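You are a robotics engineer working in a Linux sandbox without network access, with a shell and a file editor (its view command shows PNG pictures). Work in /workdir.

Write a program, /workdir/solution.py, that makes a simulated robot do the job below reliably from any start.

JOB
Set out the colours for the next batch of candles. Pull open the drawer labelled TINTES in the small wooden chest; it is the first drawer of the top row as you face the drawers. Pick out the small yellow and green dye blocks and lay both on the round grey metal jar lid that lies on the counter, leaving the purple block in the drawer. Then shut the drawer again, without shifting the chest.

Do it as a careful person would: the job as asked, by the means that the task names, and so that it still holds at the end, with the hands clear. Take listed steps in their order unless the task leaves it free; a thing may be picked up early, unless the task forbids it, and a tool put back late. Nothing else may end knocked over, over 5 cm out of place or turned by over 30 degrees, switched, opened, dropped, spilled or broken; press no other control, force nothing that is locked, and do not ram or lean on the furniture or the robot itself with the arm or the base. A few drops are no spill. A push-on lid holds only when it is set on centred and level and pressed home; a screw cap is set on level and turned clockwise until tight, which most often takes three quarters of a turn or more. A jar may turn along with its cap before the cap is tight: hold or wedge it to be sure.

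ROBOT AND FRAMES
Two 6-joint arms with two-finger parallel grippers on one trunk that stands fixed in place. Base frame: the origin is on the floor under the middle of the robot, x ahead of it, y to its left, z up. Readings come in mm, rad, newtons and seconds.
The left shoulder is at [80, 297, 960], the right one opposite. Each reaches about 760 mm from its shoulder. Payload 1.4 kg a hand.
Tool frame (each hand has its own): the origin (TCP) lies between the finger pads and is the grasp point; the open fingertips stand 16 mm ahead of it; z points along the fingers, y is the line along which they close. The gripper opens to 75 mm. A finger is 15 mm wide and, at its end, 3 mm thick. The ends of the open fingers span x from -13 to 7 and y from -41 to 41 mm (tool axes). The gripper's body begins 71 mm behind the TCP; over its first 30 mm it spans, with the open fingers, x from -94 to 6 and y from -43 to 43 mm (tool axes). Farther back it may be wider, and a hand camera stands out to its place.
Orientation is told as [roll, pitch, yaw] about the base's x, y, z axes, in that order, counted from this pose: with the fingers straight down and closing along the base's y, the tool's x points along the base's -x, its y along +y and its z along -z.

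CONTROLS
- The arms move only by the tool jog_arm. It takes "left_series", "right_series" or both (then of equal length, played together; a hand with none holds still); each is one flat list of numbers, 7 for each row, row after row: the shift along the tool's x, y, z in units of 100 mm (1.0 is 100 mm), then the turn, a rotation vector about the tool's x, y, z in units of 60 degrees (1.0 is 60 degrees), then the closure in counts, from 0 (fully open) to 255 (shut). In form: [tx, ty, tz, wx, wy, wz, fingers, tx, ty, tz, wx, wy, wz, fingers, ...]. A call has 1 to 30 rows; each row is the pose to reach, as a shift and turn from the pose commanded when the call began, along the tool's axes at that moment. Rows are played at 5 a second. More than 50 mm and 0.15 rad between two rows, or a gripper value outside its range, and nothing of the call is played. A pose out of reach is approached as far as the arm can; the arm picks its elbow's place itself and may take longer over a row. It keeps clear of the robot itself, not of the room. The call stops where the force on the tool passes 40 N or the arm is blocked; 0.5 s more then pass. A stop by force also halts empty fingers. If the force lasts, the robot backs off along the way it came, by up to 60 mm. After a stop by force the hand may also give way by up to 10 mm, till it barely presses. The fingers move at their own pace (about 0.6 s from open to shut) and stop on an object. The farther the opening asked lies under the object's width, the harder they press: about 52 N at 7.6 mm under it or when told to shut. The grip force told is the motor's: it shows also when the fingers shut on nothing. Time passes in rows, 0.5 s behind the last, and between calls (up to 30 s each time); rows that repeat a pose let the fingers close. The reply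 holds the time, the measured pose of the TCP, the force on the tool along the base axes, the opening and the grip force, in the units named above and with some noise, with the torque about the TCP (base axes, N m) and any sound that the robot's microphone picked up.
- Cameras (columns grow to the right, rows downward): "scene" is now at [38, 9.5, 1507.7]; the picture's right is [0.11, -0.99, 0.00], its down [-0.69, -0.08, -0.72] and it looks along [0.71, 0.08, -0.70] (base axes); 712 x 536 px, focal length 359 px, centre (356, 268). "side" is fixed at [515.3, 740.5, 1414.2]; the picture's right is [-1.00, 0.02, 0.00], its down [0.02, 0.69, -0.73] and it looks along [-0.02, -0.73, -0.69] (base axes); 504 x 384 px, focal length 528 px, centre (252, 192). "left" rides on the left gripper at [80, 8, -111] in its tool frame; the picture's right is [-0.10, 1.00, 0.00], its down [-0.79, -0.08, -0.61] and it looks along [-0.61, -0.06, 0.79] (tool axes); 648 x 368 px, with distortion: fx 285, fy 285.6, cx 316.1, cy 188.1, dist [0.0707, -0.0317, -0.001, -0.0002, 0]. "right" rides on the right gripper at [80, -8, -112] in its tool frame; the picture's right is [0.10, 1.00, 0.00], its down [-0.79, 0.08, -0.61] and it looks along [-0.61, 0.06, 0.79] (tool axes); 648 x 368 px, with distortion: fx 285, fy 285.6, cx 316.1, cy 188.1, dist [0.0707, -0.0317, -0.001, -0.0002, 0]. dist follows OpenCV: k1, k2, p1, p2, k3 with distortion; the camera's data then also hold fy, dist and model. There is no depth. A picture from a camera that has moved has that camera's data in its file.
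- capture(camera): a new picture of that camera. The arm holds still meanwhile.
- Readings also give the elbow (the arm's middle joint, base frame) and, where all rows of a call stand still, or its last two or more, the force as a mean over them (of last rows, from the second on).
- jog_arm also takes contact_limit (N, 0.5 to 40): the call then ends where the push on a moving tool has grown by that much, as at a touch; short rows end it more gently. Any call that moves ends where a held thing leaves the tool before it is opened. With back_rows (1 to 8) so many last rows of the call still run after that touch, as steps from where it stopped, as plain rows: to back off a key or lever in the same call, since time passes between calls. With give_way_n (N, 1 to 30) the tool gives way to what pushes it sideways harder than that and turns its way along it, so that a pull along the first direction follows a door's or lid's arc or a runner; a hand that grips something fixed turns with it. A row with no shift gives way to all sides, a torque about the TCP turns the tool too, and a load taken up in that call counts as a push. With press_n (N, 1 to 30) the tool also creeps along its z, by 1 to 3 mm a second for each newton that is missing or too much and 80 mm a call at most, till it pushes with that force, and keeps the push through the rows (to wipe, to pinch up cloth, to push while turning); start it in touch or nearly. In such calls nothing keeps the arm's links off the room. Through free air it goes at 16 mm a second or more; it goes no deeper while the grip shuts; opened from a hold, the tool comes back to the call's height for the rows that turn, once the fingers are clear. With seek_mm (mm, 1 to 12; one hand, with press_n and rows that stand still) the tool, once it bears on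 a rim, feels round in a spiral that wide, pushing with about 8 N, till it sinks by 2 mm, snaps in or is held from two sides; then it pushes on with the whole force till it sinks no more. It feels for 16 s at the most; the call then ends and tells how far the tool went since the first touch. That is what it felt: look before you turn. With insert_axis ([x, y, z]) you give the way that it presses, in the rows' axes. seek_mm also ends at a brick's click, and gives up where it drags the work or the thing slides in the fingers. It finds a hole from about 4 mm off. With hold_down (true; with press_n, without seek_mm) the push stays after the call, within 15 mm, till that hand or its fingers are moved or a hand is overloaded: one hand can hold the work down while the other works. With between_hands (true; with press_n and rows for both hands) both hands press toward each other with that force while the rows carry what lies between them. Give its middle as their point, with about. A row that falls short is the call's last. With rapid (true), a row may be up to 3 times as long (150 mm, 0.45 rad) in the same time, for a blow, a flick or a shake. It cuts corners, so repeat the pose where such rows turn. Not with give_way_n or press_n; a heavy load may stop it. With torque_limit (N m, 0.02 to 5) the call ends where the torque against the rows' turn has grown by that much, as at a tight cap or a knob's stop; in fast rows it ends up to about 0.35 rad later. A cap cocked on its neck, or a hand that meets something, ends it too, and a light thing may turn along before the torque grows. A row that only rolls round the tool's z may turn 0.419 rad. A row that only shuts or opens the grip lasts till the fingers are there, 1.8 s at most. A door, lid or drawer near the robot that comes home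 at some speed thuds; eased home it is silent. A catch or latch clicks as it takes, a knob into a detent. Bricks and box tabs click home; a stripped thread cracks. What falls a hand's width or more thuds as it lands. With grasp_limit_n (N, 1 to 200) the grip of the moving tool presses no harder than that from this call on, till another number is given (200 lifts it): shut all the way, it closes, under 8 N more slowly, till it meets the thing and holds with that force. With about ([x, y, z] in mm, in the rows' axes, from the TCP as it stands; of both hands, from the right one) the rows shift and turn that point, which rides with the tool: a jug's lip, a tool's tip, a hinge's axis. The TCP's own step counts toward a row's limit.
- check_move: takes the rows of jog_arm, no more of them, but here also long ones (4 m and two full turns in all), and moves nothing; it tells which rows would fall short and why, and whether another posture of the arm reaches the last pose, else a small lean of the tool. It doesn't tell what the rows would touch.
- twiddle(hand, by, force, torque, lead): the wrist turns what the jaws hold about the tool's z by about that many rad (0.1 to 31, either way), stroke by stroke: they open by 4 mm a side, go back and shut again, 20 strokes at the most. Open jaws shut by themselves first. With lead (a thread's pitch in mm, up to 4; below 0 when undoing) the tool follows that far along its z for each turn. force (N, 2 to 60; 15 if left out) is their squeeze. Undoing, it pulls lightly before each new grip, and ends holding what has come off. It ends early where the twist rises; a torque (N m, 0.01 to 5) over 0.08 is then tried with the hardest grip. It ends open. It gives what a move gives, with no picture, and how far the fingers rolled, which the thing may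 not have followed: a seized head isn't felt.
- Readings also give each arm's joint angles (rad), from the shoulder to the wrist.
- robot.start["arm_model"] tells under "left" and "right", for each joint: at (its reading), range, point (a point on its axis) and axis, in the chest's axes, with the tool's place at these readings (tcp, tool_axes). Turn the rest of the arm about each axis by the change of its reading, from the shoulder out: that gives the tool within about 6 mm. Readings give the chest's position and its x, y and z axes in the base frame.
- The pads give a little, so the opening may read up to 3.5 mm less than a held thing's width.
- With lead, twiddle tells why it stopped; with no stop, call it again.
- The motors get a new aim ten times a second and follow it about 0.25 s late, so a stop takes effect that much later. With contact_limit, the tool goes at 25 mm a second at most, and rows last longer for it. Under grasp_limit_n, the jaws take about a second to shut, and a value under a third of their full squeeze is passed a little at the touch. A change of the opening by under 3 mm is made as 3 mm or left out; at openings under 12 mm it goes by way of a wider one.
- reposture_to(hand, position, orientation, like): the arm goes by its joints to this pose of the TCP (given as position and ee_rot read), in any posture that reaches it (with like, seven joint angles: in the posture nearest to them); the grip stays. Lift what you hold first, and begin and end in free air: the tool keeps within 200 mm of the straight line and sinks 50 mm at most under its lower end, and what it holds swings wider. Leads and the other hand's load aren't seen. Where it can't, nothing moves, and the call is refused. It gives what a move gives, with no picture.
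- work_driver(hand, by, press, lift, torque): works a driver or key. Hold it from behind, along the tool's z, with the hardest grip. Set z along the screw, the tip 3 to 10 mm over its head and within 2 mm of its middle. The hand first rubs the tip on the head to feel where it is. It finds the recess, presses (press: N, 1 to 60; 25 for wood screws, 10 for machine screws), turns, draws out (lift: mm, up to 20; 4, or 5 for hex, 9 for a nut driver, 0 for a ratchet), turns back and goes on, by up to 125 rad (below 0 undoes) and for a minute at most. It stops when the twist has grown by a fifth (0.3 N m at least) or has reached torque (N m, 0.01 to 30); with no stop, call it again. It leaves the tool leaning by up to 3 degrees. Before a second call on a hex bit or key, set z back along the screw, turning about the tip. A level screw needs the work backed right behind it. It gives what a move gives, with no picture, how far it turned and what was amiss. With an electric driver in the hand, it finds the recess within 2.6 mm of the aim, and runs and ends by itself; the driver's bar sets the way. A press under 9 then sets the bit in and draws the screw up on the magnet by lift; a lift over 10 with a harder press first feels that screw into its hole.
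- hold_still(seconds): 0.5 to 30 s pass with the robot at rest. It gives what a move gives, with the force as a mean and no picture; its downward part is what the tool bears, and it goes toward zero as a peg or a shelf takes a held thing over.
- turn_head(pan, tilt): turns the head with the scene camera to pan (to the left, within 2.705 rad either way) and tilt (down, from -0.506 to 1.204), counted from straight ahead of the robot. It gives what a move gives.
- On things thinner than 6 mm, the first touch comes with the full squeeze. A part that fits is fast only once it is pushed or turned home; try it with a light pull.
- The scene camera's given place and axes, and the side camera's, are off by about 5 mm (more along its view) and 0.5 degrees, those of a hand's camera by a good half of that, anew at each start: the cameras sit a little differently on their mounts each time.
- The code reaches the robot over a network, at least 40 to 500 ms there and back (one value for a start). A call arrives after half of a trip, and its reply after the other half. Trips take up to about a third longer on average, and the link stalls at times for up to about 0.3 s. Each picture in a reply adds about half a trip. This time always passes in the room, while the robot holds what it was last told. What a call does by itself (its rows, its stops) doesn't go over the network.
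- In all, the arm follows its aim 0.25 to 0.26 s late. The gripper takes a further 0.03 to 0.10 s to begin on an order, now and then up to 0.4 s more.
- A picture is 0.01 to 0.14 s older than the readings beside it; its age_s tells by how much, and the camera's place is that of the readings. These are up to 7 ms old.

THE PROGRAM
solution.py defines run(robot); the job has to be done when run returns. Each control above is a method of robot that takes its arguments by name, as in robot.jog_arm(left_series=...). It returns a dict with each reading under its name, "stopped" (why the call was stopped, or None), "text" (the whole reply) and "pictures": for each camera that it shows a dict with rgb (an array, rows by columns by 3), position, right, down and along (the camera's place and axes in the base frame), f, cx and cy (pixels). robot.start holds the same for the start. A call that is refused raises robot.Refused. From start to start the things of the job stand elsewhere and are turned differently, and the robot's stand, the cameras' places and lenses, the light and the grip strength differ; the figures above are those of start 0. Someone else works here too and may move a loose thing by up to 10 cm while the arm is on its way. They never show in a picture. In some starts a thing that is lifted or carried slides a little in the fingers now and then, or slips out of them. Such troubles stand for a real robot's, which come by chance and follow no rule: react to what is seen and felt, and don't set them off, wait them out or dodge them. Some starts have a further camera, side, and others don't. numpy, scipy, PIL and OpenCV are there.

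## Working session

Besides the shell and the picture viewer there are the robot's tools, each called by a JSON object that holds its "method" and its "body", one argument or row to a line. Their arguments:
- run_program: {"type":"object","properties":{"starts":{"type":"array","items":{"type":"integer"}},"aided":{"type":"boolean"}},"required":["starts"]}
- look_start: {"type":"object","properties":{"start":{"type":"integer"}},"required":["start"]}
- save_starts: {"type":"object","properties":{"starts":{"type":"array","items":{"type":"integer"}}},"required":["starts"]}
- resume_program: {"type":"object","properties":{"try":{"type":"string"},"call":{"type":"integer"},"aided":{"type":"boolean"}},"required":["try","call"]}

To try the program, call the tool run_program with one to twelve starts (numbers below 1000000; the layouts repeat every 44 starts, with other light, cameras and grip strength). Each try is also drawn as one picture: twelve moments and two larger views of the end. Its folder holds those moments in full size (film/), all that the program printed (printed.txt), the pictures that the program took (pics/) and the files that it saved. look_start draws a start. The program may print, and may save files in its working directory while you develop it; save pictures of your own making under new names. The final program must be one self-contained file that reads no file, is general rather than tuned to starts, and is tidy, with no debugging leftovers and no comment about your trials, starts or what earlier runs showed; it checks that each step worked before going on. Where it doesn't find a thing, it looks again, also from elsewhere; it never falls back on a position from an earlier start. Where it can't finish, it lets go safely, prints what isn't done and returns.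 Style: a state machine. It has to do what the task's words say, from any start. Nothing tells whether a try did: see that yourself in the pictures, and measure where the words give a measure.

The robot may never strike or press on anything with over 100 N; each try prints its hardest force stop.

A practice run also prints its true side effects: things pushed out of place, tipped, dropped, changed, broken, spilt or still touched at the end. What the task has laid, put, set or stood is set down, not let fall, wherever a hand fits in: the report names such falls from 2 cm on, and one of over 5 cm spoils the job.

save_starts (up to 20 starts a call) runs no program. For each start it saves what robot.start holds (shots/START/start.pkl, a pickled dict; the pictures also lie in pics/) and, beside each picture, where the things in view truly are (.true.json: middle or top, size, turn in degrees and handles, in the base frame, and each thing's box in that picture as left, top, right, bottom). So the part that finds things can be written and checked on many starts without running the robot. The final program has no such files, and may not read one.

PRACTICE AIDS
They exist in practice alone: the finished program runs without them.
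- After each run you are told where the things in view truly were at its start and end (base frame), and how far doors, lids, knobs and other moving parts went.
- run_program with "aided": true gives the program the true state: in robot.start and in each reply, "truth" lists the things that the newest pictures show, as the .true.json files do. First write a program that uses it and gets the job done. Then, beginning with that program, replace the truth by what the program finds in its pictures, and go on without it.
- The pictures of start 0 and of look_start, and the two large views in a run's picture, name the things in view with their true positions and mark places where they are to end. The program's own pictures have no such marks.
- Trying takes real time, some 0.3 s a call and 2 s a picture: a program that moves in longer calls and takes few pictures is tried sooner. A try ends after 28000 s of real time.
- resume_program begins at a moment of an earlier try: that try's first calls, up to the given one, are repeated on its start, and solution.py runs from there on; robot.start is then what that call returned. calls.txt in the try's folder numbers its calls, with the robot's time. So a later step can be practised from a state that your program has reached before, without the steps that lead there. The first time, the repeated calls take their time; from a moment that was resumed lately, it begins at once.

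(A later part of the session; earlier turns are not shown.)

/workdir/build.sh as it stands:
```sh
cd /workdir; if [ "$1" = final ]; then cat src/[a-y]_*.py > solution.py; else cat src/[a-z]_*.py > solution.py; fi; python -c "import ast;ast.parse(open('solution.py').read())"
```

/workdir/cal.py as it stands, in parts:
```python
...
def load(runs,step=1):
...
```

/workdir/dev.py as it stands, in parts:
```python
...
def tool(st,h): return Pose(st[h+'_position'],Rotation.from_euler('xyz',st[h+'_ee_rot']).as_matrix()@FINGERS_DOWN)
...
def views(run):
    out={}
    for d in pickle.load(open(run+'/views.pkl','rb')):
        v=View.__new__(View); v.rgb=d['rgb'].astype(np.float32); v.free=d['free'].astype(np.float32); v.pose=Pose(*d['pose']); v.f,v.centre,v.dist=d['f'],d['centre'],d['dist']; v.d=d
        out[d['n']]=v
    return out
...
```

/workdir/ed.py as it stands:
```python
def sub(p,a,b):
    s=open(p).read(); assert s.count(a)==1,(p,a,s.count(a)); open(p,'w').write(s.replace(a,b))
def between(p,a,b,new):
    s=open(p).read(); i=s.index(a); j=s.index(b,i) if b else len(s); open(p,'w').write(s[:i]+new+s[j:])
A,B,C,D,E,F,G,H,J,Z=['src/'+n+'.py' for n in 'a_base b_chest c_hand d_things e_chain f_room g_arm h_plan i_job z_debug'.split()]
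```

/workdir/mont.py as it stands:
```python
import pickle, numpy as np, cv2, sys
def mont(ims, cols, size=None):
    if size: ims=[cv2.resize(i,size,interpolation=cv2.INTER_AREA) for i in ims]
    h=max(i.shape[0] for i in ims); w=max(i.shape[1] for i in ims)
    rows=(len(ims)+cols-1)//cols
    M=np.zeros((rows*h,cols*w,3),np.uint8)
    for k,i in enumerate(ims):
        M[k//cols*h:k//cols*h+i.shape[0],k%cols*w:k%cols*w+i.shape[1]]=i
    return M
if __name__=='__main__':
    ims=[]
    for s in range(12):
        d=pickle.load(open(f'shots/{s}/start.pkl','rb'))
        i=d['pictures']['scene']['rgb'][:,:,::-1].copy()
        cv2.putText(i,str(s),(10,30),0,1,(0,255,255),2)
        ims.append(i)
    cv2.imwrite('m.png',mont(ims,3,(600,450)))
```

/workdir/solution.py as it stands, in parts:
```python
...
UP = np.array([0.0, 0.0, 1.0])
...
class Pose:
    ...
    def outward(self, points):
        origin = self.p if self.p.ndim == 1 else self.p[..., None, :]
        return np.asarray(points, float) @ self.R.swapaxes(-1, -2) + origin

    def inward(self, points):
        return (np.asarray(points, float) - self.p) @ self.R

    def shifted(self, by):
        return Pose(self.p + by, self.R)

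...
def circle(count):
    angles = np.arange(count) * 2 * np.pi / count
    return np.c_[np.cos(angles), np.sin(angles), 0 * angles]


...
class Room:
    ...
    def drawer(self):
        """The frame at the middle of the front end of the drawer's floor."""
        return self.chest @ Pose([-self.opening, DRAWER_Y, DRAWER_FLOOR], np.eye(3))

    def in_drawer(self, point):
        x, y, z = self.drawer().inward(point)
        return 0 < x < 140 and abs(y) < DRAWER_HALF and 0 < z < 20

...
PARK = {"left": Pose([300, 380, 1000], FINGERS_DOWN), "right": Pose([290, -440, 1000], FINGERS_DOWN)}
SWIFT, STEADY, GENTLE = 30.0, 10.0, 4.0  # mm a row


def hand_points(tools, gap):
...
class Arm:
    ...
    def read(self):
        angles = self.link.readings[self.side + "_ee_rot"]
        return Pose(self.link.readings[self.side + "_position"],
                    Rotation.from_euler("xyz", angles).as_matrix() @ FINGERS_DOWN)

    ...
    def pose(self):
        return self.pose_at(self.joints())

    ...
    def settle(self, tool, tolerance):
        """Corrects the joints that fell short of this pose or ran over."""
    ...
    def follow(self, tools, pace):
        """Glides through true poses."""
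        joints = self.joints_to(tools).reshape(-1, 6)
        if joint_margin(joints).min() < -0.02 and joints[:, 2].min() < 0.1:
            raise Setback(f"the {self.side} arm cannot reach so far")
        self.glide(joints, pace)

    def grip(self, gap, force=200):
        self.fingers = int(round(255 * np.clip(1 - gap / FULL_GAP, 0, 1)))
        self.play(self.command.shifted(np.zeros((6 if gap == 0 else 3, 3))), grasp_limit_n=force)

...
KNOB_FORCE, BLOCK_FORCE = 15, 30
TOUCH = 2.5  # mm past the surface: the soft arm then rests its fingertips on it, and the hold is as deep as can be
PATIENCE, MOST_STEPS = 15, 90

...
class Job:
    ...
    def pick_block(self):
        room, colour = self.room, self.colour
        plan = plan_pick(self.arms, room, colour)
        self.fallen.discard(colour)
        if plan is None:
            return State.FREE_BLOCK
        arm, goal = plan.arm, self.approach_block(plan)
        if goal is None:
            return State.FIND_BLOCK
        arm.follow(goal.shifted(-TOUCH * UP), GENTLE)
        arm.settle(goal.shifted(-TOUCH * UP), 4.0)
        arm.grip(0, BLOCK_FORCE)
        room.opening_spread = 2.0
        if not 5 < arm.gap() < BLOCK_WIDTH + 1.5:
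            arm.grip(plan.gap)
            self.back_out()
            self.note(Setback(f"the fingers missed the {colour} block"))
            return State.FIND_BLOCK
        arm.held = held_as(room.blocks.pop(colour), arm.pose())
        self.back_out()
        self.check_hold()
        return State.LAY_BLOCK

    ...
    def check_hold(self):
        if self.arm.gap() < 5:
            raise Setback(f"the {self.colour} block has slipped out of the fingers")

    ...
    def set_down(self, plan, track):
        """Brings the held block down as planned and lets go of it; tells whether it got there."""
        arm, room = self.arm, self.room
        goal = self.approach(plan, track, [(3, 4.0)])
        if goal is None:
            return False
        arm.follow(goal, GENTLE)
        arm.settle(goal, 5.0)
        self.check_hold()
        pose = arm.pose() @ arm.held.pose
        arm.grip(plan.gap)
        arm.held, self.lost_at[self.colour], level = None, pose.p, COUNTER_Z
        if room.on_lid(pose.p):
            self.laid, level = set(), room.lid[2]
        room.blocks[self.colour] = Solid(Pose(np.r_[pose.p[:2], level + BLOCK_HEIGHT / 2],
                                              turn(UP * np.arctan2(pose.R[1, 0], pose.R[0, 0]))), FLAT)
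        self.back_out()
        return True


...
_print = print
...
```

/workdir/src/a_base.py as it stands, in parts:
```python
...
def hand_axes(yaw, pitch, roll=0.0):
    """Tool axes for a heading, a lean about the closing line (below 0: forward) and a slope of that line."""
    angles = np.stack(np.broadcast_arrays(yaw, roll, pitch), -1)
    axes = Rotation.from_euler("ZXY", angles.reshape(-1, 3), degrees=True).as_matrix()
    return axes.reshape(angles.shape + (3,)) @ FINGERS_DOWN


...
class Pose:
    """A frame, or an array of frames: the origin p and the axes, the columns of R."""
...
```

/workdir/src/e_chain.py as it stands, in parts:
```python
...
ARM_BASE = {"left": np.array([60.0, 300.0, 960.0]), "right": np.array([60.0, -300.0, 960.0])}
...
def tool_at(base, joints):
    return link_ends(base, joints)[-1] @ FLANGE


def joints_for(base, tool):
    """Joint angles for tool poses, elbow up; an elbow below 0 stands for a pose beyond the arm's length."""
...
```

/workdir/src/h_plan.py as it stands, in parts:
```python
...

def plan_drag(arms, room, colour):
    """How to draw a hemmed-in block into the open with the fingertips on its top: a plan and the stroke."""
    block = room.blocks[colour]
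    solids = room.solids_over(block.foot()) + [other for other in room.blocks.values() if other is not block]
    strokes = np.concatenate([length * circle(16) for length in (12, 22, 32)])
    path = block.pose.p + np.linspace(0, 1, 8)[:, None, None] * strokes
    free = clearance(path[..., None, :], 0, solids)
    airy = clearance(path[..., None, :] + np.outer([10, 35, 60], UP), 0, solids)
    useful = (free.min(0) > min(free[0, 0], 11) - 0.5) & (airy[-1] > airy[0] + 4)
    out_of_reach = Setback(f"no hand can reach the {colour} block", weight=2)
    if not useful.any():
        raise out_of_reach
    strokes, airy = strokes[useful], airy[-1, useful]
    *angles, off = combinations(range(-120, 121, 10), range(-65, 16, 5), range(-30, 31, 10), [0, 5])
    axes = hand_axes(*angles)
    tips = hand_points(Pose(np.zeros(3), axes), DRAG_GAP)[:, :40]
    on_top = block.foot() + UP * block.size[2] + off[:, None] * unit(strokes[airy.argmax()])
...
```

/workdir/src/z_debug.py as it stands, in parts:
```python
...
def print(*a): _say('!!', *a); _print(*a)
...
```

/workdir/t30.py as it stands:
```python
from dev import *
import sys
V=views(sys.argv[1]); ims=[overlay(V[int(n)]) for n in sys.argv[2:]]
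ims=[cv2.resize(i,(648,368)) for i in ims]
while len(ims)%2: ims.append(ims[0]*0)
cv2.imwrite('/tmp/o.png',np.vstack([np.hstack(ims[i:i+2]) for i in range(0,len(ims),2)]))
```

View /tmp/o.png

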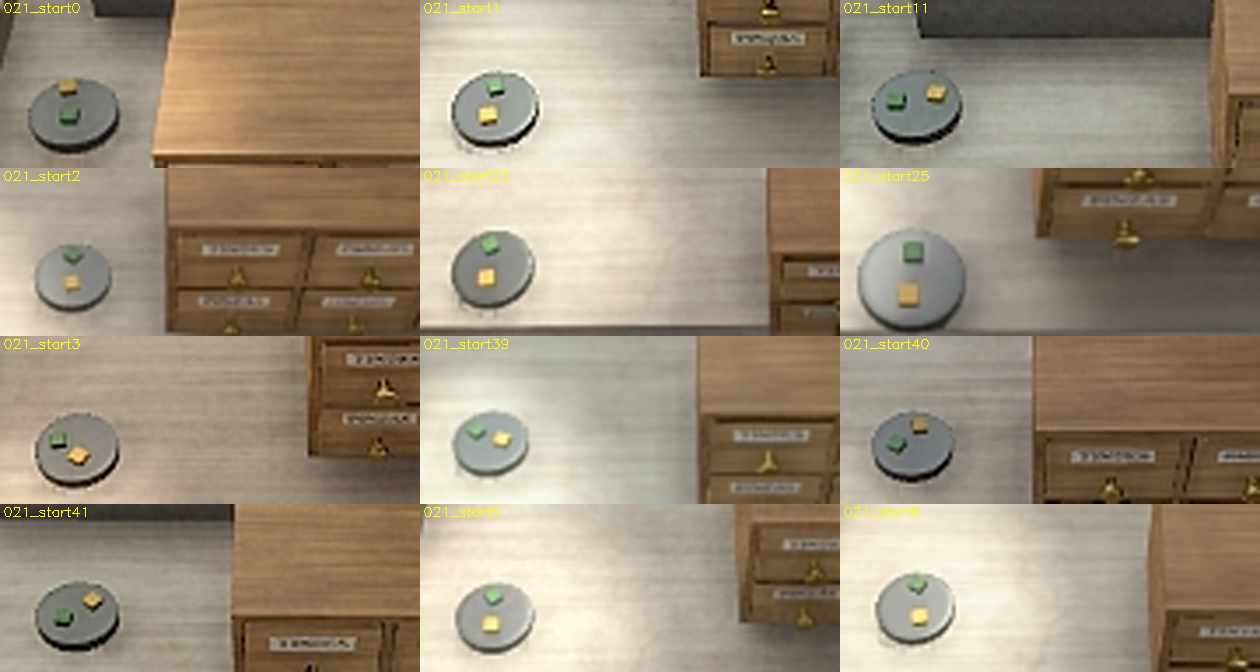

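```bash
cd /workdir && grep -v "^      \(call\|rows\)" runs/021_start0/events.txt | grep -A9 "== lay_block\|== find_things\|== check" | cut -c1-150; grep -v "^      \(call\|rows\)" runs/021_start0/events.txt | grep "lid \|fit_block"
```

```text
== find_things green call 0 t 0.0
   scene True 488 0.97 [536.8  97.4 828. ] op 0.6
     lid True [730.5 263.  732. ] 0.68 1.00
   look 6 l [-248.8  373.3  281.6] (-4 -1 -1) n 248 0.89 ride 0/0 corr [  8.5 -14.3   2. ] 4.2 deg op 0.0 
   look 7 r [-256.7 -447.7  280.6] (-3 -3 -1) n 279 0.92 ride 4/6 corr [  3.9 -15.8  -0.4] 4.3 deg op 0.1 
== open_drawer green call 7 t 10.1
  plan_knob left c0.2 [529.7  97.4 833.7] (-0 -45 0) g40 n11
    grip (40.0,) -> 40.0
   look 10 l [-38. 121. 152.] (0 -44 3) n 253 0.98 ride 34/35 corr [12.5 12.6 -4.2] 2.5 deg op 0.1 
    settle miss [-2.1  0.7 -2. ] calls 1
--
== lay_block green call 47 t 90.1
  plan_laying left c1.3 [707.9 263.  751. ] (-0 -40 0) g23 n11
   look 50 l [150.5 271.6  81.9] (-0 -40 -0) n 41 1.00 ride 0/0 corr [-1.1 -4.2 -1.7] 0.4 deg op 96.8 
     lid True [730.2 262.  730.8] 0.77 0.98
    follow miss [0.2 0.4 2.6] calls 1
   look 52 l [151.6 273.8  47.3] (0 -40 0) n 35 0.97 ride 0/0 corr [0.1 0.1 0. ] 0.0 deg op 96.8 
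     lid True [730.2 262.  731.3] 0.76 0.94
    follow miss [ 1.2 -0.3  4.5] calls 1
    grip (np.float64(23.042867243593275),) -> 22.9
    follow miss [-0.4 -0.2 -3.5] calls 1
--
== lay_block yellow call 78 t 153.5
  plan_laying left c6.2 [733.6 270.1 751.3] (10 -45 -10) g23 n11
   look 81 l [176.4 279.7  83. ] (10 -45 -10) n 11 0.92 ride 0/0 corr [0. 0. 0.] 0.0 deg op 91.4 UNSURE
     lid True [731.  262.1 734. ] 0.68 1.00
    follow miss [ 0.4 -0.   1.6] calls 1
   look 83 l [178.7 281.6  50.6] (10 -45 -10) n 7 0.88 ride 0/0 corr [0. 0. 0.] 0.0 deg op 91.4 UNSURE
     lid True [731.7 263.7 733.8] 0.75 0.98
    follow miss [ 2.8 -0.6  6.4] calls 1
    grip (np.float64(23.00354958761615),) -> 23.4
    follow miss [ 0.3 -0.3 -3.3] calls 1
--
== check_job yellow call 106 t 205.2
   scene True 486 0.97 [536.8  97.4 828. ] op 0.7
     lid True [730.5 262.8 732. ] 0.66 1.00
     spot green [717.  261.3 732. ] 0.96
     spot yellow [748.5 267.3 732. ] 0.81
!! Done: the yellow and the green block lie on the lid, and the drawer is shut.
     lid True [730.5 263.  732. ] 0.68 1.00
     fit_block green [509.4  98.2 814. ] yaw 21 h 8 fill 0.74
     fit_block yellow [498.2 121.8 814. ] yaw 0 h 8 fill 0.72
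     fit_block purple [521.7  74.1 814. ] yaw 39 h 8 fill 0.83
     fit_block green [510.   98.2 814. ] yaw 21 h 8 fill 0.15
     fit_block none
     fit_block none
     lid True [730.2 262.  730.8] 0.77 0.98
     lid True [730.2 262.  731.3] 0.76 0.94
     lid True [730.  262.3 731.3] 0.79 0.97
     fit_block green [720.  262.8 735.3] yaw 0 h 8 fill 0.78
     fit_block yellow [502.4 121.3 814. ] yaw 3 h 8 fill 0.68
     fit_block purple [526.   74.6 814. ] yaw 39 h 8 fill 0.15
     fit_block yellow [502.8 121.8 814. ] yaw 0 h 8 fill 0.14
     fit_block none
     fit_block none
     fit_block none
     lid True [731.  262.1 734. ] 0.68 1.00
     lid True [731.7 263.7 733.8] 0.75 0.98
     lid True [731.2 263.4 734.8] 0.65 0.90
     fit_block green [721.2 263.4 738.8] yaw 0 h 8 fill 0.80
     lid True [731.1 263.3 734.7] 0.66 0.88
     fit_block yellow [752.6 269.8 738.7] yaw 12 h 8 fill 0.80
     lid True [730.5 262.8 732. ] 0.66 1.00
```

```bash
cd /workdir && python3 - <<'E'
from ed import *
sub(J,"""        arm.follow(goal, GENTLE)
        arm.settle(goal, 5.0)
        self.check_hold()
""","""        arm.touch_down(goal)
        self.check_hold()
""")
sub(J,"""        arm.follow(goal.shifted(-TOUCH * UP), GENTLE)
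        arm.settle(goal.shifted(-TOUCH * UP), 4.0)
""","""        arm.touch_down(goal)
""")
sub(J,"""TOUCH = 2.5  # mm past the surface: the soft arm then rests its fingertips on it, and the hold is as deep as can be
""","")
sub(G,"""SWIFT, STEADY, GENTLE = 30.0, 10.0, 4.0  # mm a row
""","""SWIFT, STEADY, GENTLE = 30.0, 10.0, 4.0  # mm a row
TOUCH = 2.5  # mm past a surface: the soft arm then just rests its fingertips on it
""")
sub(G,"""    def grip(self, gap, force=200):
""","""    def touch_down(self, tool):
        """Lowers the hand till it rests on the surface under this pose."""
        self.follow(tool.shifted(-TOUCH * UP), GENTLE)
        self.settle(tool.shifted(-TOUCH * UP), 4.0)

    def grip(self, gap, force=200):
""")
E
cat > mk_test.py <<'E'
import sys
s=open('src/h_plan.py').read(); s=s[s.index('def plan_drag'):]
s=s.replace('def plan_drag(arms, room, colour)','def plan_shove(arms, room, colour, stroke)').replace('np.concatenate([length * circle(16) for length in (12, 22, 32)])','np.outer([1, .85, .7, .5], stroke)')
s=s.replace('useful = (free.min(0) > min(free[0, 0], 11) - 0.5) & (airy[-1] > airy[0] + 4)','useful = np.ones(4, bool); airy = np.array([[90., 60, 30, 0]])')
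s+='''
_pick, _drag, _TODO = plan_pick, plan_drag, {"green": 2, "yellow": 2}
_TARGET = %s
def plan_pick(arms, room, colour):
    if _TODO[colour] and room.in_drawer(room.blocks[colour].pose.p) and np.linalg.norm(room.drawer().inward(room.blocks[colour].pose.p)[:2] - _TARGET[colour]) > 4: return None
    _TODO[colour] = 0
    _print("block", colour, room.drawer().inward(room.blocks[colour].pose.p))
    return _pick(arms, room, colour)
def plan_drag(arms, room, colour):
    if not _TODO[colour]: return _drag(arms, room, colour)
    _TODO[colour] -= 1
    stroke = (room.drawer().outward(np.r_[_TARGET[colour], 4]) - room.blocks[colour].pose.p) * [1, 1, 0]
    r = plan_shove(arms, room, colour, stroke); _print("shove", room.drawer().inward(room.blocks[colour].pose.p), r[1]); return r
'''%sys.argv[1]
open('src/z_test.py','w').write('\n\n'+s)
E
python3 mk_test.py '{"green": (103, 31), "yellow": (14, 33)}'; sh build.sh; tail -5 solution.py
```

```text
def plan_drag(arms, room, colour):
    if not _TODO[colour]: return _drag(arms, room, colour)
    _TODO[colour] -= 1
    stroke = (room.drawer().outward(np.r_[_TARGET[colour], 4]) - room.blocks[colour].pose.p) * [1, 1, 0]
    r = plan_shove(arms, room, colour, stroke); _print("shove", room.drawer().inward(room.blocks[colour].pose.p), r[1]); return r  File "<stdin>", line 19
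    ""","""    def touch_down(self, tool):
        ^^^^^^^^^^^^^^^^^^^^^^^^^^^^^^^^^^
SyntaxError: invalid syntax. Perhaps you forgot a comma?
```

{"method": "run_program", "body": {
  "starts": [12,16,40]
}}

```text
start 12: the program ran to its end; ended at 507 s after 270 calls; force stops 0; side effects: none; picture: runs/022_start12/film.png
truly, at the start (base frame, mm): dye drawer middle [550.0, -73.0, 830.0], slid to 0.0 (shut 0.0, open 100.0); metal jar lid middle [457.0, 93.0, 726.0], turned -21.0 degrees; wick drawer middle [550.0, -180.0, 830.0], slid to 0.0 (shut 0.0, open 100.0); tag drawer middle [550.0, -287.0, 830.0], slid to 0.0 (shut 0.0, open 100.0); small drawer chest middle [571.0, -180.0, 801.0], turned -90.0 degrees; cork drawer middle [550.0, -180.0, 753.0], slid to 0.0 (shut 0.0, open 100.0); sundries drawer middle [550.0, -287.0, 753.0], slid to 0.0 (shut 0.0, open 100.0); clip drawer middle [550.0, -73.0, 753.0], slid to 0.0 (shut 0.0, open 100.0)
truly, at the end (base frame, mm): dye drawer middle [550.0, -73.0, 830.0], slid to 0.4 (shut 0.0, open 100.0); wax dye block middle [445.0, 96.0, 736.0], turned 169.0 degrees; metal jar lid middle [457.0, 93.0, 726.0], turned -21.0 degrees; wax dye block middle [469.0, 94.0, 736.0], turned 160.0 degrees; tag drawer middle [550.0, -287.0, 830.0], slid to 0.0 (shut 0.0, open 100.0); black hot plate dial middle [591.0, 525.0, 786.0], turned to 0.0 degrees (shut 0.0, open 180.0); sundries drawer middle [550.0, -287.0, 753.0], slid to 0.0 (shut 0.0, open 100.0); wick drawer middle [550.0, -180.0, 830.0], slid to 0.0 (shut 0.0, open 100.0); flat brush middle [654.0, 329.0, 757.0], turned -170.0 degrees; rounded board middle [480.0, 665.0, 736.0], turned -93.0 degrees; small drawer chest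 middle [571.0, -180.0, 801.0], turned -90.0 degrees; cork drawer middle [550.0, -180.0, 753.0], slid to 0.0 (shut 0.0, open 100.0); melting pot middle [720.0, 525.0, 896.0], turned -105.0 degrees; cork stopper middle [581.0, -192.0, 742.0], turned -90.0 degrees
truly, parts that move: dye drawer slides from 0 (shut) to 100 (open) mm: 0 at the start, 0 to 100 on the way, 0.4 at the end; wick drawer slides from 0 (shut) to 100 (open) mm: 0 at the start, 0 to 0 on the way, 0 at the end; tag drawer slides from 0 (shut) to 100 (open) mm: 0 at the start, 0 to 0 on the way, 0 at the end; cork drawer slides from 0 (shut) to 100 (open) mm: 0 at the start, 0 to 0 on the way, 0 at the end; sundries drawer slides from 0 (shut) to 100 (open) mm: 0 at the start, 0 to 0 on the way, 0 at the end; clip drawer slides from 0 (shut) to 100 (open) mm: 0 at the start, 0 to 0 on the way, 0 at the end; black hot plate dial turns from 0 (shut) to 180 (open) degrees: 0 at the start, 0 to 0 on the way, 0 at the end
shove [51.5 -0.4  4. ] [25.8 15.6  0. ]
shove [67.5 12.1  4. ] [17.8  9.4  0. ]
block green [81.5 17.6  4. ]
shove [40.  24.1  4. ] [-22.1   7.7   0. ]
shove [31.  30.6  4. ] [-11.9   1.7   0. ]
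block yellow [23.5 31.6  4. ]
Done: the yellow and the green block lie on the lid, and the drawer is shut.
FT OD FB PB DRAG FB PB DRAG FB PB LB FB OD FB PB DRAG FB PB DRAG FB PB LB FB FB SD SD CJ | calls 270 pics 75 cpu 43

start 16: the program ran to its end; ended at 386 s after 214 calls; force stops 0; side effects: none; picture: runs/022_start16/film.png
truly, at the start (base frame, mm): dye drawer middle [454.0, -73.0, 830.0], slid to 0.0 (shut 0.0, open 100.0); metal jar lid middle [457.0, 102.0, 726.0], turned 9.0 degrees; wick drawer middle [454.0, -180.0, 830.0], slid to 0.0 (shut 0.0, open 100.0); tag drawer middle [454.0, -287.0, 830.0], slid to 0.0 (shut 0.0, open 100.0); clip drawer middle [454.0, -73.0, 753.0], slid to 0.0 (shut 0.0, open 100.0); small drawer chest middle [475.0, -180.0, 801.0], turned -90.0 degrees; cork drawer middle [454.0, -180.0, 753.0], slid to 0.0 (shut 0.0, open 100.0); sundries drawer middle [454.0, -287.0, 753.0], slid to 0.0 (shut 0.0, open 100.0); flat brush middle [604.0, 329.0, 757.0], turned -170.0 degrees
truly, at the end (base frame, mm): dye drawer middle [455.0, -73.0, 830.0], slid to 0.0 (shut 0.0, open 100.0); wax dye block middle [443.0, 104.0, 736.0], turned 9.0 degrees; metal jar lid middle [457.0, 102.0, 726.0], turned 9.0 degrees; wax dye block middle [468.0, 105.0, 736.0], turned -151.0 degrees; tag drawer middle [454.0, -287.0, 830.0], slid to 0.0 (shut 0.0, open 100.0); sundries drawer middle [454.0, -287.0, 753.0], slid to 0.0 (shut 0.0, open 100.0); wick drawer middle [454.0, -180.0, 830.0], slid to 0.0 (shut 0.0, open 100.0); black hot plate dial middle [541.0, 525.0, 786.0], turned to 0.0 degrees (shut 0.0, open 180.0); small drawer chest middle [475.0, -180.0, 801.0], turned -90.0 degrees; cork drawer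 middle [454.0, -180.0, 753.0], slid to 0.0 (shut 0.0, open 100.0); flat brush middle [604.0, 329.0, 757.0], turned -170.0 degrees; cork stopper middle [485.0, -192.0, 742.0], turned -90.0 degrees; rounded board middle [430.0, 665.0, 736.0], turned -93.0 degrees; melting pot middle [670.0, 525.0, 896.0], turned -105.0 degrees
truly, parts that move: dye drawer slides from 0 (shut) to 100 (open) mm: 0 at the start, 0 to 100 on the way, 0 at the end; wick drawer slides from 0 (shut) to 100 (open) mm: 0 at the start, 0 to 0 on the way, 0 at the end; tag drawer slides from 0 (shut) to 100 (open) mm: 0 at the start, 0 to 0 on the way, 0 at the end; clip drawer slides from 0 (shut) to 100 (open) mm: 0 at the start, 0 to 0 on the way, 0 at the end; cork drawer slides from 0 (shut) to 100 (open) mm: 0 at the start, 0 to 0 on the way, 0 at the end; sundries drawer slides from 0 (shut) to 100 (open) mm: 0 at the start, 0 to 0 on the way, 0 at the end; black hot plate dial turns from 0 (shut) to 180 (open) degrees: 0 at the start, 0 to 0 on the way, 0 at the end
shove [51.5  0.1  4. ] [25.7 15.6  0. ]
shove [74.  13.6  4. ] [14.5  8.8  0. ]
block green [84.5 22.6  4. ]
shove [40.5 24.1  4. ] [-22.6   7.5   0. ]
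shove [31.5 27.6  4. ] [-17.5   5.3   0. ]
block yellow [21.5 32.6  4. ]
Done: the yellow and the green block lie on the lid, and the drawer is shut.
FT OD FB PB DRAG FB PB DRAG FB PB LB FB OD FB PB DRAG FB PB DRAG FB PB LB FB FB SD CJ | calls 214 pics 65 cpu 44

start 40: the program ran to its end; ended at 546 s after 275 calls; force stops 0; side effects: none; picture: runs/022_start40/film.png
truly, at the start (base frame, mm): dye drawer middle [569.0, -73.0, 830.0], slid to 0.0 (shut 0.0, open 100.0); metal jar lid middle [623.0, 91.0, 726.0], turned -148.0 degrees; wick drawer middle [569.0, -180.0, 830.0], slid to 0.0 (shut 0.0, open 100.0); tag drawer middle [569.0, -287.0, 830.0], slid to 0.0 (shut 0.0, open 100.0); small drawer chest middle [590.0, -180.0, 801.0], turned -90.0 degrees; cork drawer middle [569.0, -180.0, 753.0], slid to 0.0 (shut 0.0, open 100.0); sundries drawer middle [569.0, -287.0, 753.0], slid to 0.0 (shut 0.0, open 100.0); clip drawer middle [569.0, -73.0, 753.0], slid to 0.0 (shut 0.0, open 100.0); flat brush middle [654.0, 329.0, 757.0], turned -170.0 degrees
truly, at the end (base frame, mm): dye drawer middle [568.0, -73.0, 830.0], slid to 0.6 (shut 0.0, open 100.0); wax dye block middle [617.0, 88.0, 736.0], turned -161.0 degrees; metal jar lid middle [623.0, 91.0, 726.0], turned -148.0 degrees; wax dye block middle [635.0, 91.0, 736.0], turned -101.0 degrees; tag drawer middle [569.0, -288.0, 830.0], slid to 0.0 (shut 0.0, open 100.0); black hot plate dial middle [591.0, 525.0, 786.0], turned to 0.0 degrees (shut 0.0, open 180.0); sundries drawer middle [569.0, -288.0, 753.0], slid to 0.0 (shut 0.0, open 100.0); wick drawer middle [569.0, -180.0, 830.0], slid to 0.0 (shut 0.0, open 100.0); flat brush middle [654.0, 329.0, 757.0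], turned -170.0 degrees; rounded board middle [480.0, 665.0, 736.0], turned -93.0 degrees
truly, parts that move: dye drawer slides from 0 (shut) to 100 (open) mm: 0 at the start, 0 to 100 on the way, 0.6 at the end; wick drawer slides from 0 (shut) to 100 (open) mm: 0 at the start, 0 to 0 on the way, 0 at the end; tag drawer slides from 0 (shut) to 100 (open) mm: 0 at the start, 0 to 0 on the way, 0 at the end; cork drawer slides from 0 (shut) to 100 (open) mm: 0 at the start, 0 to 0 on the way, 0 at the end; sundries drawer slides from 0 (shut) to 100 (open) mm: 0 at the start, 0 to 0 on the way, 0 at the end; clip drawer slides from 0 (shut) to 100 (open) mm: 0 at the start, 0 to 0 on the way, 0 at the end; black hot plate dial turns from 0 (shut) to 180 (open) degrees: 0 at the start, 0 to 0 on the way, 0 at the end
shove [51.5  0.1  4. ] [25.8 15.4  0. ]
shove [67.  10.1  4. ] [18.  10.4  0. ]
block green [75.5 11.6  4. ]
shove [39.  23.6  4. ] [-21.2   8.    0. ]
shove [31.  30.1  4. ] [-11.9   2.    0. ]
Setback: the right hand does not get where it should
block yellow [31.  30.6  4. ]
Done: the yellow and the green block lie on the lid, and the drawer is shut.
FT OD FB PB DRAG FB PB DRAG FB PB LB FB OD FB PB DRAG FB PB DRAG R FT FB PB LB FL LB FL LB FL LB FL LB FL LB FL LB FL LB FL LB FL LB FB FB SD CJ | calls 275 pics 93 cpu 70
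```

```bash
cd /workdir && grep -v "^      \(call\|rows\)" runs/022_start40/events.txt | sed -n '/Setback/,$p' | sed -n '/== lay_block/,$p' | head -50 | cut -c1-150;  grep -v "^      \(call\|rows\)" runs/022_start40/events.txt | grep -B22 "Setback" | cut -c1-150
```

```text
== lay_block yellow call 185 t 353.4
  plan_laying right c1.5 [600.5  90.1 750.7] (30 -45 0) g23 n28
   look 188 r [ 82.7 264.7 158.7] (30 -44 -0) n 26 0.79 ride 0/0 corr [-2.3 -1.8 -9.2] 1.2 deg op 99.9 
     lid False [630.6 119.5 738. ] 0.06 0.00
== find_lid yellow call 188 t 361.1
   look 189 r [ 82.7 264.7 158.7] (30 -44 -0) n 27 0.82 ride 0/0 corr [0. 0. 0.] 0.0 deg op 99.9 
     lid False [736.9 226.9 738.1] 0.12 0.20
   look 191 r [  9.2 280.8 132.9] (-19 -15 30) n 40 0.95 ride 3/3 corr [0.5 3.1 3.7] 0.9 deg op 99.9 
     lid True [623.3  95.5 732.9] 0.73 0.96
== lay_block yellow call 191 t 367.8
  plan_laying right c1.4 [599.1  90.2 751.5] (30 -45 0) g23 n28
   look 193 r [ 83.9 262.8 164.8] (30 -45 -0) n 32 1.00 ride 0/0 corr [ 0.  -1.3 -0.9] 0.2 deg op 99.9 
     lid False [646.  113.6 728.9] 0.05 0.00
== find_lid yellow call 193 t 374.0
   look 194 r [ 84.  262.8 164.8] (30 -45 -0) n 32 1.00 ride 0/0 corr [ 0. -0.  0.] 0.0 deg op 99.9 
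     lid False [750.5 103.6 728.6] 0.10 0.21
   look 196 r [  6.2 280.9 130.8] (-20 -15 30) n 40 0.98 ride 4/4 corr [ 1. -0.  1.] 0.2 deg op 99.9 
     lid True [624.2  95.7 731.6] 0.71 0.96
== lay_block yellow call 196 t 380.3
  plan_laying right c1.5 [600.   90.4 750.2] (30 -45 0) g23 n28
   look 198 r [ 85.2 264.6 160. ] (30 -45 -0) n 31 0.97 ride 0/0 corr [-0.6  0.1 -1.6] 0.2 deg op 99.9 
     lid False [641.7 121.7 734.9] 0.06 0.00
== find_lid yellow call 198 t 386.2
   look 199 r [ 85.2 264.6 160. ] (30 -45 0) n 32 1.00 ride 0/0 corr [-0. -0.  0.] 0.0 deg op 99.9 
     lid False [732.2 103.  732. ] 0.10 0.19
   look 201 r [  7.4 281.3 130.5] (-20 -15 30) n 40 0.95 ride 4/4 corr [1.2 0.2 1.3] 0.2 deg op 99.9 
     lid True [623.7  95.7 732.3] 0.71 0.96
== lay_block yellow call 201 t 392.7
  plan_laying right c1.4 [599.4  90.3 750.9] (30 -45 0) g23 n28
   look 203 r [ 84.1 264.7 162.7] (30 -45 -0) n 32 1.00 ride 0/0 corr [-0.5  0.2 -1.2] 0.2 deg op 99.9 
     lid False [640.8 121.9 734.9] 0.06 0.00
== find_lid yellow call 203 t 398.6
   look 204 r [ 84.1 264.7 162.7] (30 -45 -0) n 31 0.97 ride 0/0 corr [-0. -0. -0.] 0.0 deg op 99.9 
     lid False [722.8  99.5 737.8] 0.11 0.20
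   look 206 r [  4.5 280.9 129.6] (-20 -15 30) n 42 0.91 ride 5/5 corr [0.4 0.1 1.2] 0.2 deg op 99.9 
     lid True [624.   95.7 731.5] 0.72 0.94
== lay_block yellow call 206 t 405.1
  plan_laying right c1.5 [599.8  90.4 750.2] (30 -45 0) g23 n28
   look 208 r [ 83.7 265.2 163. ] (30 -45 0) n 32 1.00 ride 0/0 corr [-0.8  0.8 -1.1] 0.2 deg op 99.9 
     lid False [641.9 119.7 735. ] 0.05 0.00
== find_lid yellow call 208 t 411.0
   look 209 r [ 83.7 265.1 163. ] (30 -45 0) n 32 1.00 ride 0/0 corr [ 0. -0.  0.] 0.0 deg op 99.9 
     lid False [730.5  85.8 732.1] 0.11 0.17
   look 211 r [  7.8 279.8 129.4] (-19 -15 30) n 40 0.95 ride 4/4 corr [0.2 0.7 1.1] 0.2 deg op 99.9 
     lid True [623.9  95.6 732. ] 0.71 0.96
== lay_block yellow call 211 t 417.3
  plan_laying right c1.5 [599.7  90.2 750.6] (30 -45 0) g23 n28
   look 213 r [ 85.7 265.  167.3] (30 -45 0) n 30 0.97 ride 0/0 corr [-0.2 -1.1 -1.4] 0.3 deg op 99.9 
     lid False [643.9 109.6 735. ] 0.05 0.00
== find_lid yellow call 213 t 423.4
    follow miss [0.9 0.1 4.4] calls 1
    follow miss [5.4 0.3 5.5] calls 1
    follow miss [-1.3  2.9 -0.2] calls 1
== find_block yellow call 150 t 288.2
   look 152 r [-92.8 111.1 254.5] (-80 15 -0) n 132 0.91 ride 74/82 corr [-2.2  1.4 -0.7] 0.4 deg op 100.0 
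     spot yellow [446.5 -37.2 810. ] 0.72
     fit_block yellow [446.  -37.7 814. ] yaw 0 h 8 fill 0.69
     spot green [ 417.9 -110.7  810. ] 0.00
     spot purple [478.  -91.3 810. ] 1.00
     fit_block purple [478.5 -91.3 814. ] yaw 39 h 8 fill 0.72
== pick_block yellow call 152 t 291.1
== free_block yellow call 152 t 291.1
    grip (4.0,) -> 3.2
    settle miss [ 9.3  5.  -3.3] calls 3
   look 158 r [-66.4 127.7 189.1] (-70 0 -7) n 115 0.97 ride 67/79 corr [ 2.5 -1.5 -0.6] 0.4 deg op 100.1 
     fit_block yellow [445.4 -37.7 814. ] yaw 3 h 8 fill 0.09
    settle miss [11.5  5.9 -2.2] calls 3
   look 162 r [-66.7 129.9 191. ] (-70 0 -7) n 115 0.96 ride 65/78 corr [ 0.1 -0.2  0.2] 0.0 deg op 100.1 
     fit_block yellow [445.5 -37.2 814. ] yaw 0 h 8 fill 0.08
    settle miss [11.2  5.3 -1.6] calls 3
   look 166 r [-67.2 129.8 191.5] (-70 0 -7) n 116 0.97 ride 68/78 corr [-0.   0.2 -0. ] 0.0 deg op 100.1 
     fit_block yellow [445.9 -37.7 814. ] yaw 87 h 8 fill 0.09
!! Setback: the right hand does not get where it should
```

```bash
cd /workdir && sed -n '/== free_block yellow call 152/,/Setback/p' runs/022_start40/events.txt | cut -c1-170; python3 - <<'E'
from dev import *
V=views('runs/022_start40')
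for n in (152,158,162,166): e=V[n].d['extra']; print(n,e['joints'],np.degrees(e['errors'][:6]),e['errors'][6:])
E
sed -n '155,162p' runs/022_start40/calls.txt | cut -c1-400; ls runs/022_start40/film; python3 t30.py runs/022_start40 158 166 188 191
```

```text
== free_block yellow call 152 t 291.1
      call 153 t 294.3 r 3 rows F [2.5 2.2 0.7] gap 3.2  
    grip (4.0,) -> 3.2
      rows r clear [60 60 60 55 44 35 28 25] min 25.3 at [-78.6 124.9 190.6]
      call 154 t 296.7 r 8 rows F [-9.6 -5.8 -3.6] gap 3.2  
      call 155 t 297.6 r 1 rows F [5.9 2.9 1.7] gap 3.2  
      call 156 t 298.4 r 1 rows F [-4.  -3.3 -1.7] gap 3.2  
      call 157 t 299.3 r 1 rows F [ 4.9  2.7 -0.8] gap 3.2  
    settle miss [ 9.3  5.  -3.3] calls 3
   look 158 r [-66.4 127.7 189.1] (-70 0 -7) n 115 0.97 ride 67/79 corr [ 2.5 -1.5 -0.6] 0.4 deg op 100.1 
     fit_block yellow [445.4 -37.7 814. ] yaw 3 h 8 fill 0.09
      call 159 t 300.7 r 1 rows F [-2.4 -1.7 -3.2] gap 3.2  
      call 160 t 301.6 r 1 rows F [3.8 2.6 0.2] gap 3.2  
      call 161 t 302.5 r 1 rows F [ 0.4 -0.4 -2.5] gap 3.2  
    settle miss [11.5  5.9 -2.2] calls 3
   look 162 r [-66.7 129.9 191. ] (-70 0 -7) n 115 0.96 ride 65/78 corr [ 0.1 -0.2  0.2] 0.0 deg op 100.1 
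     fit_block yellow [445.5 -37.2 814. ] yaw 0 h 8 fill 0.08
      call 163 t 303.9 r 1 rows F [ 2.8  1.8 -0.8] gap 3.2  
      call 164 t 304.8 r 1 rows F [ 3.5  0.2 -0.5] gap 3.2  
      call 165 t 305.7 r 1 rows F [-3.7 -1.3 -4.6] gap 3.2  
    settle miss [11.2  5.3 -1.6] calls 3
   look 166 r [-67.2 129.8 191.5] (-70 0 -7) n 116 0.97 ride 68/78 corr [-0.   0.2 -0. ] 0.0 deg op 100.1 
     fit_block yellow [445.9 -37.7 814. ] yaw 87 h 8 fill 0.09
!! Setback: the right hand does not get where it should
152 [ 0.39 -1.11  1.09  1.48  0.23  1.83] [-0.32 -0.03  0.27  3.36  1.37 -2.36] [13.83  4.59 -3.42]
158 [ 0.49 -0.72  0.64  1.71  0.    1.75] [-0.61  0.06  0.19  3.18  1.29 -2.29] [13.99  4.71 -3.55]
162 [ 0.49 -0.72  0.64  1.71  0.    1.74] [-0.64  0.03  0.19  3.18  1.29 -2.29] [13.97  4.68 -3.56]
166 [ 0.49 -0.72  0.64  1.71 -0.    1.75] [-0.64  0.05  0.18  3.16  1.33 -2.3 ] [13.95  4.73 -3.57]
155 297.6 s jog_arm
156 298.4 s jog_arm
157 299.3 s jog_arm
158 299.5 s capture
159 300.7 s jog_arm
160 301.6 s jog_arm
161 302.5 s jog_arm
162 302.7 s capture
00_0s.png
01_22s.png
02_52s.png
03_78s.png
04_106s.png
05_134s.png
06_186s.png
07_232s.png
08_291s.png
09_350s.png
10_474s.png
11_546s.png
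```

View /tmp/o.png

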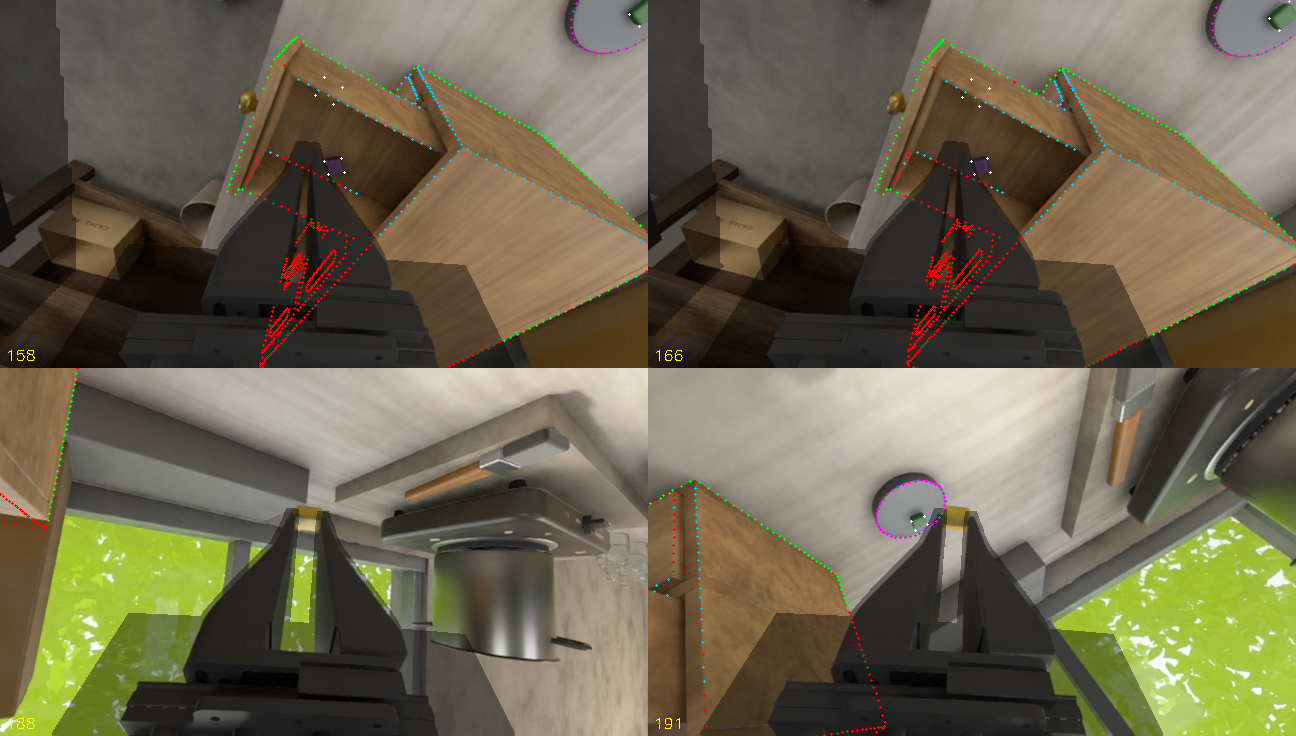

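```bash
cd /workdir && python3 - <<'E'
from dev import *
st=pickle.load(open('shots/40/start.pkl','rb'))
m=st['arm_model']['right']
for j in (m['joints'] if 'joints' in m else m): print(j if isinstance(j,str) else {k:j[k] for k in ('at','range')})
# largest wrist pitch readings over all runs
mx=[]
for r in sorted(glob.glob('runs/01[6-9]*')+glob.glob('runs/02*')):
    try: L=pickle.load(open(r+'/views.pkl','rb'))
    except Exception: continue
    for d in L:
        e=d['extra']
        if e and 'joints' in e: mx.append((*e['joints'],))
mx=np.array(mx); print(len(mx)); print(np.sort(mx,0)[-12:]); print(np.sort(mx,0)[:6])
E
```

```text
at
range
point
axis
slides
tcp
tool_axes
2848
[[ 0.85 -0.25  2.23  1.67  0.85  1.92]
 [ 0.85 -0.25  2.23  1.67  0.89  1.92]
 [ 0.86 -0.23  2.24  1.7   0.9   1.92]
 [ 0.86 -0.23  2.24  1.7   0.91  1.92]
 [ 0.86 -0.23  2.24  1.7   0.91  1.96]
 [ 0.88 -0.23  2.25  1.71  0.92  1.96]
 [ 0.88 -0.23  2.26  1.71  0.92  1.96]
 [ 0.88 -0.23  2.26  1.71  0.94  1.96]
 [ 0.93 -0.22  2.27  1.71  0.96  1.97]
 [ 0.95 -0.2   2.28  1.72  0.97  1.97]
 [ 0.96 -0.19  2.28  1.75  1.    1.97]
 [ 0.97 -0.19  2.3   1.77  1.01  1.97]]
[[-1.35 -1.77  0.24 -0.4  -0.93 -1.9 ]
 [-1.35 -1.76  0.24 -0.36 -0.87 -1.88]
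 [-1.34 -1.7   0.24 -0.22 -0.87 -1.88]
 [-1.34 -1.7   0.24 -0.12 -0.87 -1.86]
 [-1.34 -1.68  0.24 -0.09 -0.87 -1.86]
 [-1.34 -1.67  0.24 -0.08 -0.87 -1.86]]
```

```bash
cd /workdir && python3 - <<'E'
from dev import *
st=pickle.load(open('shots/40/start.pkl','rb'))
print(np.array(st['arm_model']['right']['range']))
V=views('runs/022_start40'); e=V[158].d['extra']; err=e['errors']; base=ARM_BASE['right']
T=tool_at(base,e['joints']+err[:6]).shifted(err[6:])
G=T.shifted(-np.array([11.5,5.9,-2.2])); G=Pose(G.p,hand_axes(-70,0,-7))
print(e['joints'],joints_for(base+err[6:],G)-err[:6])
import json
for n in (158,162): print(json.load(open('runs/022_start40/pics/%03d_right.json'%n))['position'] if __import__('os').path.exists('runs/022_start40/pics/%03d_right.json'%n) else 0)
E
ls runs/022_start40/pics | sed -n '70,100p' | tr '\n' ' '
```

```text
[[-2.58  3.02]
 [-1.54  2.06]
 [ 0.    0.  ]
 [ 0.03  3.05]
 [-1.54  1.54]
 [ 0.03  3.11]
 [-2.06  2.06]]
[ 0.49 -0.72  0.64  1.71  0.    1.75] [ 0.49 -0.8   0.77  1.66 -0.01  1.74]
0
0
139_left.png 141_left.json 141_left.png 143_left.json 143_left.png 147_left.json 147_left.png 149_left.json 149_left.png 152_left.json 152_left.png 157_right.json 157_right.png 164_right.json 164_right.png 168_right.json 168_right.png 172_right.json 172_right.png 174_right.json 174_right.png 177_right.json 177_right.png 179_right.json 179_right.png 184_right.json 184_right.png 191_right.json 191_right.png 195_right.json 195_right.png 
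```

```bash
cd /workdir && cp solution.py /tmp/sol_test.py && cat > solution.py <<'E'
def run(robot):
    print(robot.start["text"][:1500])
    for rows in ([0,0,0,0,0,0,241]*3, [0,-0.1,0,0,0,0,241]*3,[0,0.1,0,0,0,0,241]*3):
        r = robot.jog_arm(right_series=rows)
        print({k: r[k] for k in r if k.startswith("right") and "force" not in k and "torque" not in k or "reach" in k})
E
```

```text
(no output)
```

{"method": "resume_program", "body": {
  "try": "022_start40",
  "call": 154
}}

```text
start 40: the program ran to its end; ended at 301 s after 3 calls; force stops 0; side effects: none; picture: runs/023_start40/film.png
truly, at the start (base frame, mm): dye drawer middle [569.0, -73.0, 830.0], slid to 0.0 (shut 0.0, open 100.0); metal jar lid middle [623.0, 91.0, 726.0], turned -148.0 degrees; wick drawer middle [569.0, -180.0, 830.0], slid to 0.0 (shut 0.0, open 100.0); tag drawer middle [569.0, -287.0, 830.0], slid to 0.0 (shut 0.0, open 100.0); small drawer chest middle [590.0, -180.0, 801.0], turned -90.0 degrees; cork drawer middle [569.0, -180.0, 753.0], slid to 0.0 (shut 0.0, open 100.0); sundries drawer middle [569.0, -287.0, 753.0], slid to 0.0 (shut 0.0, open 100.0); clip drawer middle [569.0, -73.0, 753.0], slid to 0.0 (shut 0.0, open 100.0); flat brush middle [654.0, 329.0, 757.0], turned -170.0 degrees
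truly, at the end (base frame, mm): dye drawer middle [469.0, -73.0, 830.0], slid to 100.0 (shut 0.0, open 100.0); wax dye block middle [445.0, -43.0, 814.0], turned -90.0 degrees; metal jar lid middle [623.0, 91.0, 726.0], turned -148.0 degrees; wax dye block middle [635.0, 91.0, 736.0], turned -101.0 degrees; wax dye block middle [478.0, -97.0, 814.0], turned -50.0 degrees; wick drawer middle [569.0, -180.0, 830.0], slid to 0.0 (shut 0.0, open 100.0); clip drawer middle [569.0, -73.0, 753.0], slid to 0.0 (shut 0.0, open 100.0); small drawer chest middle [590.0, -180.0, 801.0], turned -90.0 degrees; cork drawer middle [569.0, -180.0, 753.0], slid to 0.0 (shut 0.0, open 100.0); tag drawer middle [569.0, -288.0, 830.0], slid to 0.0 (shut 0.0, open 100.0); sundries drawer middle [569.0, -288.0, 753.0], slid to 0.0 (shut 0.0, open 100.0); black hot plate dial middle [591.0, 525.0, 786.0], turned to 0.0 degrees (shut 0.0, open 180.0); flat brush middle [654.0, 329.0, 757.0], turned -170.0 degrees; rounded board middle [480.0, 665.0, 736.0], turned -93.0 degrees
truly, parts that move: dye drawer slides from 0 (shut) to 100 (open) mm: 0 at the start, 0 to 100 on the way, 100 at the end; wick drawer slides from 0 (shut) to 100 (open) mm: 0 at the start, 0 to 0 on the way, 0 at the end; tag drawer slides from 0 (shut) to 100 (open) mm: 0 at the start, 0 to 0 on the way, 0 at the end; cork drawer slides from 0 (shut) to 100 (open) mm: 0 at the start, 0 to 0 on the way, 0 at the end; sundries drawer slides from 0 (shut) to 100 (open) mm: 0 at the start, 0 to 0 on the way, 0 at the end; clip drawer slides from 0 (shut) to 100 (open) mm: 0 at the start, 0 to 0 on the way, 0 at the end; black hot plate dial turns from 0 (shut) to 180 (open) degrees: 0 at the start, 0 to 0 on the way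, 0 at the end
t: 296.7
left_position: [297.6, 375.5, 1004.7]
left_ee_rot: [0.023, -0.063, 0.002]
left_force: [1.7, -0.7, 0.1]
left_ft_torque: [0.04, -0.01, 0.03]
left_finger_gap: 40.2
left_finger_force: 0.0
left_joint angles: [-0.258, 0.016, 0.0, 1.702, 1.356, 1.578, -0.255]
left_elbow: [84.0, 306.0, 1224.1]
right_position: [450.1, -43.0, 914.6]
right_ee_rot: [-0.052, -0.01, -1.255]
right_force: [-8.6, -4.9, -3.6]
right_ft_torque: [0.25, -0.36, -0.05]
right_finger_gap: 3.2
right_finger_force: 0.0
right_joint angles: [0.49, 0.852, 0.0, 0.874, 1.468, 1.571, 1.745]
right_elbow: [252.9, -196.9, 1134.0]
right joints allow a turn about the tool's z of: [0.175, 0.0]
chest position: [-0.0, 0.0, 960.0]
chest axes: [[1.0, 0.0, 0.0], [0.0, 1.0, 0.0], [0.0, 0.0, 1.0]]
head pan, tilt: [0.0, 0.951]
{'right_position': [450.1, -42.9, 914.7], 'right_ee_rot': [-0.051, -0.009, -1.257], 'right_finger_gap': 3.2, 'right_joint angles': [0.49, 0.852, 0.0, 0.874, 1.468, 1.571, 1.745], 'right_elbow': [252.9, -196.9, 1134.0], "right joints allow a turn about the tool's z of": [0.175, 0.0]}
{'right_position': [433.0, -50.7, 904.4], 'right_ee_rot': [-0.117, -0.02, -1.253], 'right_finger_gap': 3.2, 'right_joint angles': [0.492, 0.833, 0.0, 0.953, 1.475, 1.571, 1.745], 'right_elbow': [250.0, -198.2, 1138.1], "right joints allow a turn about the tool's z of": [0.175, -0.175]}
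{'right_position': [450.4, -42.0, 915.3], 'right_ee_rot': [-0.048, -0.009, -1.253], 'right_finger_gap': 3.2, 'right_joint angles': [0.49, 0.853, 0.0, 0.871, 1.468, 1.571, 1.744], 'right_elbow': [252.8, -196.9, 1134.0], "right joints allow a turn about the tool's z of": [0.175, 0.0]}
```

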